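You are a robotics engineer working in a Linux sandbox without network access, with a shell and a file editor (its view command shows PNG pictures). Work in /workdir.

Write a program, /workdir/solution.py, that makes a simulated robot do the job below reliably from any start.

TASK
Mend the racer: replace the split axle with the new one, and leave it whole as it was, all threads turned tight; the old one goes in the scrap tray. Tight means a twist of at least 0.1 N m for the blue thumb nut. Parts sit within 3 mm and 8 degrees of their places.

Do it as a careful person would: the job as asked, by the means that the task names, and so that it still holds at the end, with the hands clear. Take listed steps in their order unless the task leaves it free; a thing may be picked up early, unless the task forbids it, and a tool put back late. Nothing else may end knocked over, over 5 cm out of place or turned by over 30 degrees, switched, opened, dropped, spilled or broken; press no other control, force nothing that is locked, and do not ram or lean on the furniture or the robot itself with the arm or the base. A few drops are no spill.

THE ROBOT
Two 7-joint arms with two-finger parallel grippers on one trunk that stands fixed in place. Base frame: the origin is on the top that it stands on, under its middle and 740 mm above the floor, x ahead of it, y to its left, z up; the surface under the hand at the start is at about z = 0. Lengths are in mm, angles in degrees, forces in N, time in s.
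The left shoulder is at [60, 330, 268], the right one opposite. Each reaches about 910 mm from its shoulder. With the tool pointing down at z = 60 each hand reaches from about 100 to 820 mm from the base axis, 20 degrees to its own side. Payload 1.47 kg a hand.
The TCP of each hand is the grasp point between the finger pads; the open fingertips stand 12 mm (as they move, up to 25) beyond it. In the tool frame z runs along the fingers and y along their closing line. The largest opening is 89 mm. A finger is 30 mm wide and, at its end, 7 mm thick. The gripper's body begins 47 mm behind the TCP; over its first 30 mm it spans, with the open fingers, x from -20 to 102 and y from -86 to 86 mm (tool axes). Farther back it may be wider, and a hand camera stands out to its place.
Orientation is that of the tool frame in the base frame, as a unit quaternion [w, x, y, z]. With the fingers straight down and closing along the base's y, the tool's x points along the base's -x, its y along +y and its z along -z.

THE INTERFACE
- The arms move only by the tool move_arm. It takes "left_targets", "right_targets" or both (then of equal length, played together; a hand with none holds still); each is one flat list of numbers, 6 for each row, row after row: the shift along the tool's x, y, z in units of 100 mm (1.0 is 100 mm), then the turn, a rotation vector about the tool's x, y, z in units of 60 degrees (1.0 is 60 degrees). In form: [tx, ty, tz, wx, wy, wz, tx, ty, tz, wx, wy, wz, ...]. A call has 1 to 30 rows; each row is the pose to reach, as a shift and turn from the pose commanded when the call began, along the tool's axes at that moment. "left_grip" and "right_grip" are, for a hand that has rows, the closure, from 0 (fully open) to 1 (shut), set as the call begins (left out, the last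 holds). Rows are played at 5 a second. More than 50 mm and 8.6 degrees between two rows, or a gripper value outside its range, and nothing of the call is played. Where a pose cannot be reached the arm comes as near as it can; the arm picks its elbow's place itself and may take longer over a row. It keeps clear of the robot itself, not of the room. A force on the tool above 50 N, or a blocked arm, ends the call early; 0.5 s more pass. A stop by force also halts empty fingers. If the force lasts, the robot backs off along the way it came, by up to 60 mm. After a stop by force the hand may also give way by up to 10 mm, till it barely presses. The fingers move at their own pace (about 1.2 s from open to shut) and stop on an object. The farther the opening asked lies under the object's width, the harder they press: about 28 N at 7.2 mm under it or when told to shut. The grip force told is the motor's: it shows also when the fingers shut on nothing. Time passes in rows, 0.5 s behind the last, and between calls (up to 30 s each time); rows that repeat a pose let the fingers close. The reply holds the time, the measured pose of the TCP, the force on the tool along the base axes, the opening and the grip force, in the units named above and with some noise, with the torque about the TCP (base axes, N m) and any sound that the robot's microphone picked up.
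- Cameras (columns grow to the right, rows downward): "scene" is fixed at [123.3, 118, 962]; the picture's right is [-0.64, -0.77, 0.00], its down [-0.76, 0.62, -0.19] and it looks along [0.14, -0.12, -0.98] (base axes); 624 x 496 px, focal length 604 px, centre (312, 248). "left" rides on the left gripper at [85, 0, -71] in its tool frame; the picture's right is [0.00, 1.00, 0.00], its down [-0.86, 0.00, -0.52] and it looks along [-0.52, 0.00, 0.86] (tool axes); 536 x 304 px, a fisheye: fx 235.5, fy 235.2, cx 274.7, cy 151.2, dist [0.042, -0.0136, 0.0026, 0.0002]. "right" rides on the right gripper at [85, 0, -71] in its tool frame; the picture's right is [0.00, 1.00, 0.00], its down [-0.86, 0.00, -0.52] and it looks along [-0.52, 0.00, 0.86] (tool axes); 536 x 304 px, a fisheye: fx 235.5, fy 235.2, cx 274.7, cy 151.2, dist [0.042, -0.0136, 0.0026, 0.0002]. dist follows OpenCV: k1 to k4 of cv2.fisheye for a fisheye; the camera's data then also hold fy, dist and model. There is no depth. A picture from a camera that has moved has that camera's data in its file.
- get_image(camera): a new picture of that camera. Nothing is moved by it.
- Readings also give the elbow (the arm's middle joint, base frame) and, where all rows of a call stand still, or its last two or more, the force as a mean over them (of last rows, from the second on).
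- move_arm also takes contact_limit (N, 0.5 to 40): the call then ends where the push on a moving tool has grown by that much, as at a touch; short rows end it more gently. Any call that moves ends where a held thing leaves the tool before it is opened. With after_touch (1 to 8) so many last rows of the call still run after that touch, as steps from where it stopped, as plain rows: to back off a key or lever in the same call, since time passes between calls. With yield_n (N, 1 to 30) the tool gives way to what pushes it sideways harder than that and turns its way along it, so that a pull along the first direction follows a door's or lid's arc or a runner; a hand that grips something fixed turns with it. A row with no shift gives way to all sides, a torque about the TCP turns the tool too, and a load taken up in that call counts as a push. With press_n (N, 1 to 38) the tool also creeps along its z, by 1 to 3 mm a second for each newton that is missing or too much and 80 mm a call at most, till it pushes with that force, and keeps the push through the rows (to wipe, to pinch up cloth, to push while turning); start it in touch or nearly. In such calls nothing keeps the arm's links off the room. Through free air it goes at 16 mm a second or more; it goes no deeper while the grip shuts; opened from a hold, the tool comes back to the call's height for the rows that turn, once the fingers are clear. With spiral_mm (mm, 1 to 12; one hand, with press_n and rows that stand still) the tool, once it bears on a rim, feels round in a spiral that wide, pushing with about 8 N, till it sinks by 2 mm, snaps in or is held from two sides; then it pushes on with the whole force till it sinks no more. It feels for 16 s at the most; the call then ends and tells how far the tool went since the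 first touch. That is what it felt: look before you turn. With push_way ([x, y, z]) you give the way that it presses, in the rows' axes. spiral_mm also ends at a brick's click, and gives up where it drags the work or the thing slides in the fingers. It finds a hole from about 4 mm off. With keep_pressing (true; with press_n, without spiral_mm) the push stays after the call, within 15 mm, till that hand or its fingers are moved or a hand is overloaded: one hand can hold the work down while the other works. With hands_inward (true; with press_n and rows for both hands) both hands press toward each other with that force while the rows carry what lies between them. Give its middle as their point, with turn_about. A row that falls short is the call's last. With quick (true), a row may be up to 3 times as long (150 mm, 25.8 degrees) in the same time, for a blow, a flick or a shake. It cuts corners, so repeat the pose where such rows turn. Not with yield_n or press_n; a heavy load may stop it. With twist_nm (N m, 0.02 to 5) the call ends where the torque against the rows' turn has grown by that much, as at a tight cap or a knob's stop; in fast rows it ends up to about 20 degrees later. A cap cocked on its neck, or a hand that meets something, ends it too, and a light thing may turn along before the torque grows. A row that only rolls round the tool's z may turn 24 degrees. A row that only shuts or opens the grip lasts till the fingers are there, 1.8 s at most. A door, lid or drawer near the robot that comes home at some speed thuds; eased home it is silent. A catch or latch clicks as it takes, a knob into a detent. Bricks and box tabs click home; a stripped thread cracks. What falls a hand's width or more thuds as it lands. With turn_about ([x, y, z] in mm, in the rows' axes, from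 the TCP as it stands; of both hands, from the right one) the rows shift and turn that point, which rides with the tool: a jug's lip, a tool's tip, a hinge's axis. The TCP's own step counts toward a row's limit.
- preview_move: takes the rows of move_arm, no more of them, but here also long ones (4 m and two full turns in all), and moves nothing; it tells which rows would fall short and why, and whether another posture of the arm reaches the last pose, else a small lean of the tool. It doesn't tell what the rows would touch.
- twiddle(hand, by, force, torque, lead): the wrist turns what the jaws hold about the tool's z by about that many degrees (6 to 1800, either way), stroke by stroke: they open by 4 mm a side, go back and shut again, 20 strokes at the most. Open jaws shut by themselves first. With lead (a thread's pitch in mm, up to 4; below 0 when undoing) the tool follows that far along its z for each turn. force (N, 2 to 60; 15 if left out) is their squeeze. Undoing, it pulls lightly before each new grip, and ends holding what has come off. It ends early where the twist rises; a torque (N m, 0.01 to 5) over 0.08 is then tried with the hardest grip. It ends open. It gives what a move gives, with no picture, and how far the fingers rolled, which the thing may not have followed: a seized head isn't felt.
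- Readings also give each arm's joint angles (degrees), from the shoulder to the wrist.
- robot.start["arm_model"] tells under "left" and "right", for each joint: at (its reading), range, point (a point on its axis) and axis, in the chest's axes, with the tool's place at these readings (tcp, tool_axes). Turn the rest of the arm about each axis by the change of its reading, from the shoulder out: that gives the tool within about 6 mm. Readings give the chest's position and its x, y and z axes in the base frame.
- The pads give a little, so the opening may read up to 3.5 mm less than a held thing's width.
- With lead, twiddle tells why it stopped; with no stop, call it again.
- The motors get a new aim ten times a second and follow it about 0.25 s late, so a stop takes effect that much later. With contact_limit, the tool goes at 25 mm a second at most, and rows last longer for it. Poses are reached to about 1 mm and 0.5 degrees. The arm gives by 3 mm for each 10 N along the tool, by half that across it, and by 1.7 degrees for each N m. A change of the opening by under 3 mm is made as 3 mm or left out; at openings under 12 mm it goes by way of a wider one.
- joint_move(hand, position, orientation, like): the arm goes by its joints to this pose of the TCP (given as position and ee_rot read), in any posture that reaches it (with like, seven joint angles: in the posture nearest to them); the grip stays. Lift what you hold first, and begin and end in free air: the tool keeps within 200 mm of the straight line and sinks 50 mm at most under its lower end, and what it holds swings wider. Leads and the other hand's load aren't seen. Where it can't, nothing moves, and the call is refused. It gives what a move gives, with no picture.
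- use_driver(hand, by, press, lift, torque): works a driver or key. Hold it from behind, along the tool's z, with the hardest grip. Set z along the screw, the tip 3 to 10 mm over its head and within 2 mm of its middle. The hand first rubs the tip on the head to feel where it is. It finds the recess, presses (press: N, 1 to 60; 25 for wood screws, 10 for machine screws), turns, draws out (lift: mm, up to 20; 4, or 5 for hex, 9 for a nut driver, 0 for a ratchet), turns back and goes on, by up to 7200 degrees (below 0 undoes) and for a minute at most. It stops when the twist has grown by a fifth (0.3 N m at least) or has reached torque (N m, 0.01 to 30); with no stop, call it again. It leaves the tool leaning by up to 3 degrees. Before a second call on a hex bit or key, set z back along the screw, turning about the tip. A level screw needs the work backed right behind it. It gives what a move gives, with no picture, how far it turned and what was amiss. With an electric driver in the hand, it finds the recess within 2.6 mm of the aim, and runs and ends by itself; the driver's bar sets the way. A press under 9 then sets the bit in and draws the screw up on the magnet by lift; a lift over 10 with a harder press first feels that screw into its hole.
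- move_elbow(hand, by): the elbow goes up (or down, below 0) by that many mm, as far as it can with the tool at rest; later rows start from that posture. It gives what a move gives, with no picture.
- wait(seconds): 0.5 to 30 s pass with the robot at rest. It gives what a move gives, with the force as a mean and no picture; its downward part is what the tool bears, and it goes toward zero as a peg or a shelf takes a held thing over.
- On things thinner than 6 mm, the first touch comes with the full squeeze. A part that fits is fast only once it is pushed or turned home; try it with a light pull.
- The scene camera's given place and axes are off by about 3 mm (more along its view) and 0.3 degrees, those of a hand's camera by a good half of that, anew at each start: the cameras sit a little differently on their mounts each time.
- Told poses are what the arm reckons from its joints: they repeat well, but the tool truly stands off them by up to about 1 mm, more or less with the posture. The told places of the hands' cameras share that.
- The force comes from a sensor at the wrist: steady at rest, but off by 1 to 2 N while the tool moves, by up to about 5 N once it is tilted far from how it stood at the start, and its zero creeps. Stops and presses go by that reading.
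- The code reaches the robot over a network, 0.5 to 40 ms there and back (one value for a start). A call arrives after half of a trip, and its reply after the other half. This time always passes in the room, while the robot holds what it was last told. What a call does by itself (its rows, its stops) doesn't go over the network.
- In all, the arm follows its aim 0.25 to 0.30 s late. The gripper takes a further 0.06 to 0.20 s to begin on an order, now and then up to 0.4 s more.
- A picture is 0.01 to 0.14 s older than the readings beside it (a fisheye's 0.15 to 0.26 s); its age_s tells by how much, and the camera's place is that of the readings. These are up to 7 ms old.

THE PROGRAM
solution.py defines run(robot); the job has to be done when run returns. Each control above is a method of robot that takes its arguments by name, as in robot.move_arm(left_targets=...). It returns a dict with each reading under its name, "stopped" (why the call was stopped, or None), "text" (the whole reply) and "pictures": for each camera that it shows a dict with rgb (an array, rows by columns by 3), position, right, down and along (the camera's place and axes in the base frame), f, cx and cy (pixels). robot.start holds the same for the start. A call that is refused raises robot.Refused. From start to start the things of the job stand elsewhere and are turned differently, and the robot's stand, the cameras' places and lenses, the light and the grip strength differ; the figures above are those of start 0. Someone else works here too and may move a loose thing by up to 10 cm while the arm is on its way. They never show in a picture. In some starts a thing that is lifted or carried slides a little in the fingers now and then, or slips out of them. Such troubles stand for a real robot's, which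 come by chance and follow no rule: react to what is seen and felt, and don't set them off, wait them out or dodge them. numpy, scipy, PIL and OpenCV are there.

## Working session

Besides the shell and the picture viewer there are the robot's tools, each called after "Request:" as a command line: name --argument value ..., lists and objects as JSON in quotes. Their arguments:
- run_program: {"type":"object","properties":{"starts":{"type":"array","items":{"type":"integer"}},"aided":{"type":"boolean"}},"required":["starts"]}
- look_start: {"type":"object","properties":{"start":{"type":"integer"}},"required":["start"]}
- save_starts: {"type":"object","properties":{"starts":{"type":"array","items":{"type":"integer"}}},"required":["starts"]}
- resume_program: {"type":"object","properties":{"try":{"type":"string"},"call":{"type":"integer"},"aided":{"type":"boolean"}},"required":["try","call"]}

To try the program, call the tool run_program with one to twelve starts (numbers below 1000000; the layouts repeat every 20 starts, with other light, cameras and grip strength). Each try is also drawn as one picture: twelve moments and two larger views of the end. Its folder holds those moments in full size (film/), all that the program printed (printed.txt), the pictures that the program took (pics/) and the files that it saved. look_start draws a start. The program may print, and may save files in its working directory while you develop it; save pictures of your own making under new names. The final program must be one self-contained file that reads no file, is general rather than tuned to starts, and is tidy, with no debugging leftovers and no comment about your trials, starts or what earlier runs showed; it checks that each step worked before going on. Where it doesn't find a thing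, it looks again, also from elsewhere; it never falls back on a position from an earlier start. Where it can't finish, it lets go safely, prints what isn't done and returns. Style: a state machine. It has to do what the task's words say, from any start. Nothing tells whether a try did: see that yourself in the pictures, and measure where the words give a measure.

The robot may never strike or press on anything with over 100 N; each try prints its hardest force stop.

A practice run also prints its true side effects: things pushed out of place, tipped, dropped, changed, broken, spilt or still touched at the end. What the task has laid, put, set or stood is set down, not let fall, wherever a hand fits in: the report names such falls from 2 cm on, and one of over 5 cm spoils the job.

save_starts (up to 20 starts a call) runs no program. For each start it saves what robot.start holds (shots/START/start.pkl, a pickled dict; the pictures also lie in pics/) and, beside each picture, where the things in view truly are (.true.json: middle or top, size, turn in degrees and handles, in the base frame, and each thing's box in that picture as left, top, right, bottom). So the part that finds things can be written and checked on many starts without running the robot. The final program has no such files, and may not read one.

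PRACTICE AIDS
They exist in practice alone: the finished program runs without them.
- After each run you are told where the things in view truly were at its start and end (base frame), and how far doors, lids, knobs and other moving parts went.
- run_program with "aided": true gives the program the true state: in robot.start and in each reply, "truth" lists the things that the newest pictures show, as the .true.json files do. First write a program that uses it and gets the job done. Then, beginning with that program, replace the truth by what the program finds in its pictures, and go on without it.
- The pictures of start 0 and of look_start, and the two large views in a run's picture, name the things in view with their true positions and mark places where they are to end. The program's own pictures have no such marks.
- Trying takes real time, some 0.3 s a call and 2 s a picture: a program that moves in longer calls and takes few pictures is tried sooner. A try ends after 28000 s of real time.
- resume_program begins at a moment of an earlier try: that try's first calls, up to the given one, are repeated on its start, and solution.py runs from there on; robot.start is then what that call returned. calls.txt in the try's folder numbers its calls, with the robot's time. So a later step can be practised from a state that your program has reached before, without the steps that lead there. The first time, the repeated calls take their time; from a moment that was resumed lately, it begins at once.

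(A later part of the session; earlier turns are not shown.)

```bash
cd /workdir; grep -E "STATE|PRINT|HUNT|EASY|fit " runs/015_start3/log.txt | cut -c1-170; grep preview runs/015_start3/log.txt | sort | uniq -c | cut -c1-250
```

```text
STATE make_room None None 0 # 0
STATE find_racer None None 6.8 # 4
    fit racer [0] at [274.3, -130.0, 0.0, 0.0, 0.0, 89.7] moved [2.0, -0.3, 0.0, 0.0, 0.0, -0.3] agree 0.89 
    fit racer [1] at [279.1, -126.8, 0.0, 0.0, 0.0, 89.7] moved [3.2, -4.8, 0.0, 0.0, 0.0, -0.1] agree 0.91 
    fit racer [2, 3, 4, 5, 1] at [279.6, -130.1, 0.0, 0.0, 0.0, 90.1] moved [-3.3, -0.5, 0.0, 0.0, 0.0, 0.4] agree 0.92 [-3.1, 1.5, 2.4, 0.3, -0.0, -0.2]
STATE survey None None 22.1 # 15
    fit scrap tray [1] at [345.4, 110.4, 0.0, 0.0, 0.0, 2.7] moved [-0.3, -3.3, 0.0, 0.0, 0.0, 2.7] agree 0.60 
    fit scrap tray [6] at [338.9, 103.8, 0.0, 0.0, 0.0, 90.7] moved [-0.7, 0.6, 0.0, 0.0, 0.0, 0.7] agree 0.74 
    fit scrap tray [6] at [452.3, 300.0, 0.0, 0.0, 0.0, 141.3] moved [-2.7, 1.9, 0.0, 0.0, 0.0, -8.7] agree 0.35 
    fit scrap tray [6] at [392.8, 370.0, 0.0, 0.0, 0.0, 91.0] moved [4.4, -4.5, 0.0, 0.0, 0.0, 1.0] agree 0.20 
    fit scrap tray [7] at [345.0, 104.9, 0.0, 0.0, 0.0, 90.0] moved [1.1, -6.1, 0.0, 0.0, 0.0, -0.7] agree 0.87 
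    fit axle [1] at [361.2, -384.2, 25.8, 0.0, 0.0, 142.6] moved [0.5, -3.7, 0.0, 0.0, 0.0, 0.1] agree 0.97 
    fit axle [1] at [556.4, -265.2, 25.8, 0.0, 0.0, 76.8] moved [-7.3, 9.5, 0.0, 0.0, 0.0, 9.3] agree 0.45 
STATE inspect None None 32.4 # 20
    fit racer [9, 10] at [279.5, -129.8, 0.0, 0.0, 0.0, 90.1] moved [0.2, 0.0, 0.0, 0.0, 0.0, 0.0] agree 0.93 
    fit nut [9, 10] at [279.6, -95.6, 63.1, 0.1, -0.1, 90.1] moved [0.2, -0.1, 0.1, 0.0, -0.1, -0.0] agree 1.00 
    fit nut [9, 10] at [279.7, -173.9, 67.9, -0.1, 0.1, 90.1] moved [-0.1, -0.1, -0.1, -0.0, 0.1, -0.0] agree 0.99 
    fit wing [9, 10] at [279.8, -218.0, 61.8, 0.9, -0.8, 90.0] moved [-0.2, -0.0, -0.2, 0.1, -1.1, -0.1] agree 0.88 
    fit body [9, 10] at [279.5, -134.9, 46.0, 0.4, 0.3, 90.1] moved [-0.0, 0.0, -0.0, 0.5, -0.1, -0.0] agree 0.95 
    fit axle [9, 10] at [279.6, -191.7, 28.9, -0.1, -0.1, 90.4] moved [0.2, 0.1, 0.4, -0.1, 0.0, 0.3] agree 0.94 
STATE choose None None 39.6 # 24
STATE grasp front nut board 39.6 # 24
STATE unscrew front nut board 49.7 # 30
STATE lift front nut board 123.4 # 67
STATE lay_aside front nut board 125.0 # 68
    EASY [247.0, 23.0, 36.0] lean 0 z[0.0, 0.0, -1.0] w25.3 room 6.2 wrist -36
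    EASY [246.0, 23.0, 36.0] lean 0 z[0.0, -0.0, -1.0] w25.3 room 6.7 wrist -24
    fit nut [11] at [245.9, 23.2, 15.0, 0.0, 0.0, 90.0] moved [0.5, 0.3, 0.0, 0.0, 0.0, 0.0] agree 1.00 
STATE inspect front nut board 138.3 # 80
    fit racer [12, 13] at [279.9, -129.5, 0.0, 0.0, 0.0, 90.1] moved [0.4, -0.4, 0.0, 0.0, 0.0, -0.0] agree 0.94 
    fit nut [12, 13] at [280.0, -173.6, 68.0, 0.1, 0.3, 90.1] moved [-0.1, -0.0, 0.0, 0.2, 0.1, 0.0] agree 1.00 
    fit wing [12, 13] at [280.1, -217.7, 61.9, 1.5, -1.1, 90.1] moved [-0.3, -0.0, -0.1, 0.2, -1.7, -0.0] agree 0.93 
    fit body [12, 13] at [279.9, -134.4, 46.1, 0.5, 0.4, 90.1] moved [0.0, 0.1, 0.1, 0.6, -0.1, 0.0] agree 0.95 
    fit axle [12, 13] at [280.1, -191.3, 28.8, -0.3, -0.3, 90.3] moved [0.1, -0.1, 0.3, -0.4, 0.0, 0.2] agree 0.94 
STATE choose front nut board 145.2 # 84
STATE grasp rear nut board 145.2 # 84
STATE unscrew rear nut board 155.4 # 91
STATE lift rear nut board 229.7 # 128
STATE lay_aside rear nut board 231.4 # 129
    EASY [283.0, -390.0, 36.0] lean 0 z[0.0, 0.0, -1.0] w25.3 room 6.2 wrist -115
    EASY [283.0, -390.0, 36.0] lean 0 z[0.0, -0.0, -1.0] w25.3 room 6.2 wrist -104
    fit nut [14] at [282.6, -389.9, 15.0, 0.0, 0.0, 89.9] moved [0.5, 0.4, 0.0, 0.0, 0.0, 0.0] agree 1.00 
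STATE inspect rear nut board 245.8 # 141
    fit racer [15, 16] at [279.4, -129.8, 0.0, 0.0, 0.0, 90.6] moved [-0.3, 0.6, 0.0, 0.0, 0.0, 0.5] agree 0.92 
    fit wing [15, 16] at [280.3, -218.1, 61.7, 1.9, -2.0, 90.6] moved [-0.3, -0.0, -0.3, -0.1, -2.5, -0.0] agree 0.93 
    fit body [15, 16] at [279.5, -134.8, 45.6, 0.5, 0.2, 90.6] moved [0.0, -0.0, -0.4, 0.5, -0.2, -0.0] agree 0.93 
    fit axle [15, 16] at [280.3, -191.9, 28.5, -0.2, -0.2, 91.1] moved [-0.1, -0.2, 0.0, -0.2, 0.0, 0.4] agree 0.93 
STATE choose rear nut board 255.3 # 147
STATE grasp wing board 255.3 # 147
STATE lift wing board 267.1 # 155
STATE lay_aside wing board 268.9 # 156
    EASY [390.0, -301.0, 32.0] lean 0 z[0.0, 0.0, -1.0] w56.2 room 10.0 wrist -74
    EASY [391.0, -300.0, 32.0] lean 0 z[0.0, 0.0, -1.0] w56.2 room 7.6 wrist -77
    fit wing [17] at [390.3, -300.2, 15.8, 0.0, 0.0, 90.4] moved [-0.2, 0.3, 0.0, 0.0, 0.0, -0.1] agree 0.99 
STATE inspect wing board 282.6 # 168
    fit racer [18, 19] at [279.5, -130.0, 0.0, 0.0, 0.0, 90.4] moved [-0.2, -0.1, 0.0, 0.0, 0.0, -0.2] agree 0.91 
    fit body [18, 19] at [279.5, -135.0, 45.6, 0.3, -0.2, 90.3] moved [-0.0, 0.0, -0.4, 0.1, -0.3, -0.1] agree 0.93 
    fit axle [18, 19] at [280.3, -192.1, 28.8, -0.2, -0.2, 91.3] moved [-0.1, -0.3, 0.3, -0.2, 0.0, 0.8] agree 0.92 
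STATE choose wing board 289.5 # 172
STATE grasp body board 289.5 # 172
STATE lift body board 301.0 # 180
STATE lay_aside body board 302.8 # 181
    EASY [378.0, -127.0, 32.0] lean 0 z[0.0, 0.0, -1.0] w53.8 room 10.0 wrist -54
    EASY [379.0, -127.0, 32.0] lean 0 z[0.0, 0.0, -1.0] w53.8 room 7.4 wrist -59
    fit body [20] at [378.4, -125.7, 16.0, 0.0, 0.0, 90.7] moved [1.1, 0.2, 0.0, 0.0, 0.0, 0.2] agree 0.90 
STATE inspect body board 316.6 # 193
    fit racer [21, 22] at [279.6, -129.9, 0.0, 0.0, 0.0, 90.6] moved [0.1, -0.1, 0.0, 0.0, 0.0, 0.2] agree 0.91 
    fit axle [21, 22] at [280.3, -191.9, 28.8, -0.1, -0.1, 90.7] moved [-0.1, -0.0, 0.3, -0.1, -0.0, 0.1] agree 0.94 
STATE choose body board 323.5 # 197
STATE grasp split axle tray 323.5 # 197
STATE lift split axle tray 330.1 # 201
STATE scrap split axle tray 331.9 # 202
    fit scrap tray [23] at [345.0, 105.1, 0.0, 0.0, 0.0, 90.2] moved [0.2, -0.0, 0.0, 0.0, 0.0, 0.2] agree 0.99 
    EASY [345.0, 105.0, 40.0] lean 0 z[0.0, 0.0, -1.0] w75.4 room 6.7 wrist -34
    EASY [345.0, 106.0, 40.0] lean 0 z[0.0, 0.0, -1.0] w75.4 room 5.6 wrist -39
    fit axle [24] at [345.1, 104.8, 29.8, 0.0, 0.0, 90.2] moved [-0.7, 0.4, 0.0, 0.0, 0.0, -0.2] agree 0.95 
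STATE inspect split axle tray 351.5 # 216
    fit racer [25, 26] at [279.8, -129.5, 0.0, 0.0, 0.0, 90.8] moved [0.4, -0.2, 0.0, 0.0, 0.0, 0.2] agree 0.94 
STATE choose split axle tray 358.4 # 220
STATE grasp new axle racer 358.4 # 220
    EASY [361.0, -384.0, 36.0] lean 0 z[-0.0, -0.0, -1.0] w75.4 room 5.6 wrist 30
    fit axle [27] at [362.0, -383.3, 25.8, 0.0, 0.0, 142.7] moved [-0.0, -1.2, 0.0, 0.0, 0.0, 0.1] agree 0.99 
    EASY [362.0, -383.0, 36.0] lean 0 z[-0.0, -0.0, -1.0] w75.4 room 5.6 wrist 30
STATE lift new axle racer 374.1 # 232
    fit held [28] at [361.8, -382.9, 25.9, 0.0, 0.4, 142.5] moved [0.7, -0.1, -0.4, 0.0, -0.0, -0.0] agree 0.84 
    fit held [28] at [361.8, -382.9, 25.9, 0.0, 0.4, 142.5] moved [0.7, -0.1, -0.4, 0.0, -0.0, -0.0] agree 0.84 
STATE seat new axle racer 376.0 # 234
    fit held [29] at [280.3, -192.7, 48.6, 0.1, -0.1, -89.6] moved [0.2, -0.1, -0.2, -0.0, 0.0, 0.0] agree 0.81 
    fit held [29] at [280.3, -192.7, 48.6, 0.1, -0.1, -89.6] moved [0.2, -0.1, -0.2, -0.0, 0.0, 0.0] agree 0.81 
STATE inspect new axle racer 391.5 # 242
    fit racer [30, 31] at [279.8, -130.0, 0.0, 0.0, 0.0, 90.9] moved [-0.6, 0.0, 0.0, 0.0, 0.0, 0.2] agree 0.91 
    fit axle [30, 31] at [281.1, -192.1, 28.6, -0.1, -0.1, 90.9] moved [-0.1, -0.3, 0.1, -0.1, -0.0, -0.0] agree 0.95 
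STATE choose new axle racer 399.3 # 247
STATE grasp body racer 399.3 # 247
    EASY [378.0, -126.0, 32.0] lean 0 z[0.0, 0.0, -1.0] w53.8 room 7.4 wrist -55
    fit body [32] at [378.7, -125.6, 16.0, 0.0, 0.0, 90.7] moved [0.0, -0.2, 0.0, 0.0, 0.0, 0.0] agree 0.91 
    EASY [379.0, -126.0, 32.0] lean 0 z[0.0, 0.0, -1.0] w53.8 room 7.4 wrist -57
STATE lift body racer 412.4 # 259
    fit held [33] at [378.6, -126.5, 15.0, 1.2, -0.6, 90.8] moved [-1.4, 0.1, -1.1, -0.0, -0.9, -0.2] agree 0.95 
    fit held [33] at [378.6, -126.5, 15.0, 1.2, -0.6, 90.8] moved [-1.4, 0.1, -1.1, -0.0, -0.9, -0.2] agree 0.95 
STATE seat body racer 414.4 # 261
    fit held [34] at [280.4, -137.7, 84.0, 1.0, -1.1, 90.7] moved [-0.3, 0.0, -0.4, -0.0, -0.5, -0.0] agree 0.95 
    fit held [34] at [280.4, -137.7, 84.0, 1.0, -1.1, 90.7] moved [-0.3, 0.0, -0.4, -0.0, -0.5, -0.0] agree 0.95 
STATE inspect body racer 431.6 # 270
    fit racer [35, 36] at [280.2, -130.0, 0.0, 0.0, 0.0, 90.8] moved [0.1, -0.4, 0.0, 0.0, 0.0, -0.2] agree 0.91 
    fit body [35, 36] at [280.3, -135.1, 45.7, 0.5, 0.0, 90.7] moved [-0.1, -0.1, -0.3, 0.3, -0.3, -0.1] agree 0.93 
    fit axle [35, 36] at [281.1, -191.8, 28.9, -0.0, -0.0, 90.9] moved [0.2, -0.0, 0.4, -0.0, 0.0, 0.2] agree 0.95 
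STATE choose body racer 439.3 # 275
STATE grasp wing racer 439.3 # 275
    EASY [390.0, -300.0, 32.0] lean 0 z[0.0, 0.0, -1.0] w56.2 room 7.6 wrist -83
    fit wing [37] at [390.2, -299.6, 15.8, 0.0, 0.0, 90.3] moved [0.7, 0.1, 0.0, 0.0, 0.0, -0.1] agree 0.99 
    EASY [390.0, -300.0, 32.0] lean 0 z[0.0, 0.0, -1.0] w56.2 room 7.6 wrist -77
STATE lift wing racer 453.4 # 287
    fit held [38] at [390.4, -299.3, 16.9, 0.5, -0.4, 90.1] moved [-0.2, 0.2, 1.1, 0.0, -0.6, 0.1] agree 0.89 
    fit held [38] at [390.4, -299.3, 16.9, 0.5, -0.4, 90.1] moved [-0.2, 0.2, 1.1, 0.0, -0.6, 0.1] agree 0.89 
STATE seat wing racer 455.2 # 289
    fit held [39] at [281.5, -217.5, 86.0, 1.2, -1.5, 91.0] moved [0.2, 0.0, 0.1, 0.0, -1.2, -0.0] agree 0.84 
    fit held [39] at [281.5, -217.5, 86.0, 1.2, -1.5, 91.0] moved [0.2, 0.0, 0.1, 0.0, -1.2, -0.0] agree 0.84 
STATE inspect wing racer 473.2 # 301
    fit racer [40, 41] at [280.0, -130.7, 0.0, 0.0, 0.0, 90.8] moved [-0.7, 0.3, 0.0, 0.0, 0.0, -0.0] agree 0.90 
    fit wing [40, 41] at [281.2, -219.2, 61.7, 1.7, -1.2, 90.9] moved [-0.6, -0.1, -0.3, 0.3, -1.9, 0.2] agree 0.90 
    fit body [40, 41] at [280.1, -135.6, 45.8, 0.4, 0.2, 90.7] moved [0.0, -0.1, -0.2, 0.4, -0.1, -0.1] agree 0.93 
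    fit axle [40, 41] at [280.7, -192.2, 28.8, -0.1, -0.1, 91.1] moved [0.5, 0.0, 0.3, -0.1, 0.0, 0.3] agree 0.94 
STATE choose wing racer 480.8 # 306
STATE grasp rear nut racer 480.8 # 306
    EASY [283.0, -390.0, 36.0] lean 0 z[0.0, -0.0, -1.0] w25.3 room 7.5 wrist -102
    fit nut [42] at [282.7, -390.2, 15.0, 0.0, 0.0, 89.9] moved [-0.2, -0.2, 0.0, 0.0, 0.0, 0.0] agree 1.00 
    EASY [283.0, -390.0, 36.0] lean 0 z[0.0, -0.0, -1.0] w25.3 room 7.5 wrist -84
STATE lift rear nut racer 496.9 # 319
    fit held [43] at [282.2, -390.8, 14.4, -0.6, 0.1, 89.7] moved [0.1, 0.0, -0.1, 0.0, 0.4, 0.0] agree 1.00 
    fit held [43] at [282.2, -390.8, 14.4, -0.6, 0.0, 89.7] moved [0.1, 0.0, -0.1, 0.0, 0.4, -0.0] agree 1.00 
STATE seat rear nut racer 498.9 # 321
    fit held [44] at [280.0, -175.5, 85.7, 1.3, -0.3, -164.5] moved [0.1, 0.0, -0.0, 0.0, 0.5, -0.0] agree 0.96 
    fit held [44] at [280.0, -175.5, 85.7, 1.3, -0.3, -164.5] moved [0.1, 0.0, -0.0, 0.0, 0.5, 0.0] agree 0.96 
STATE screw_down rear nut racer 513.3 # 331
STATE inspect rear nut racer 618.9 # 373
    fit racer [45, 46] at [280.3, -131.0, 0.0, 0.0, 0.0, 91.1] moved [-0.3, -0.3, 0.0, 0.0, 0.0, 0.4] agree 0.92 
    fit nut [45, 46] at [280.4, -174.8, 67.7, -0.0, 0.1, 91.1] moved [0.2, 0.7, -0.3, 0.0, 0.1, -0.0] agree 0.99 
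    fit wing [45, 46] at [282.3, -218.9, 61.8, 1.1, -1.3, 91.6] moved [0.1, -0.4, -0.2, -0.1, -1.5, 0.5] agree 0.88 
    fit body [45, 46] at [280.3, -136.3, 45.8, 0.4, 0.3, 91.1] moved [-0.3, 0.1, -0.2, 0.4, -0.1, -0.1] agree 0.94 
    fit axle [45, 46] at [280.6, -192.7, 29.0, 0.1, 0.1, 90.7] moved [0.3, 0.8, 0.5, 0.1, 0.0, -0.4] agree 0.93 
STATE choose rear nut racer 625.3 # 377
STATE grasp front nut racer 625.3 # 377
    EASY [246.0, 23.0, 36.0] lean 0 z[0.0, -0.0, -1.0] w25.3 room 6.4 wrist -23
    fit nut [47] at [246.2, 22.8, 15.0, 0.0, 0.0, 90.0] moved [-0.4, -0.4, 0.0, 0.0, 0.0, 0.0] agree 0.96 
    EASY [246.0, 23.0, 36.0] lean 0 z[0.0, -0.0, -1.0] w25.3 room 6.7 wrist -28
STATE lift front nut racer 642.5 # 391
    fit held [48] at [246.9, 23.3, 15.6, 0.3, -0.3, 90.0] moved [-0.2, 0.0, 0.3, 0.0, -0.3, 0.0] agree 1.00 
    fit held [48] at [246.9, 23.3, 15.6, 0.3, -0.3, 90.0] moved [-0.2, 0.0, 0.3, 0.0, -0.4, 0.0] agree 1.00 
STATE seat front nut racer 644.4 # 393
    fit held [49] at [280.5, -96.9, 81.3, -0.6, 0.4, -178.9] moved [-0.1, 0.0, -0.1, -0.0, 0.1, -0.0] agree 1.00 
    fit held [49] at [280.5, -96.9, 81.3, -0.6, 0.4, -178.9] moved [-0.1, 0.0, -0.1, -0.0, 0.1, -0.0] agree 1.00 
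STATE screw_down front nut racer 658.4 # 403
STATE inspect front nut racer 757.2 # 446
    fit racer [50, 51] at [279.7, -130.5, 0.0, 0.0, 0.0, 90.3] moved [0.5, 0.6, 0.0, 0.0, 0.0, -0.8] agree 0.92 
    fit nut [50, 51] at [280.2, -96.1, 63.2, -0.2, 0.1, 90.3] moved [0.4, -0.6, 0.2, -0.1, 0.2, 0.0] agree 1.00 
    fit nut [50, 51] at [279.2, -174.4, 67.9, 0.0, 0.2, 90.3] moved [0.1, 0.7, -0.1, 0.1, 0.1, 0.0] agree 1.00 
    fit wing [50, 51] at [280.5, -218.4, 61.9, 1.7, -1.5, 90.7] moved [0.1, -0.4, -0.1, 0.1, -2.1, 0.5] agree 0.90 
    fit body [50, 51] at [279.5, -135.9, 46.3, 0.5, 0.3, 90.2] moved [-0.4, 0.2, 0.3, 0.5, -0.1, -0.0] agree 0.94 
    fit axle [50, 51] at [279.4, -192.4, 28.9, 0.0, 0.0, 90.4] moved [0.1, 0.6, 0.4, 0.0, -0.0, 0.1] agree 0.94 
STATE choose front nut racer 765.0 # 450
STATE finish front nut racer 765.0 # 450
PRINT The racer has its new axle and is whole again, its nuts are tight, and the split axle is in the scrap tray.
     10     preview 1 every row is in reach
      4     preview 2 every row is in reach
      5     preview 3 every row is in reach
      1     preview 5 every row is in reach
```

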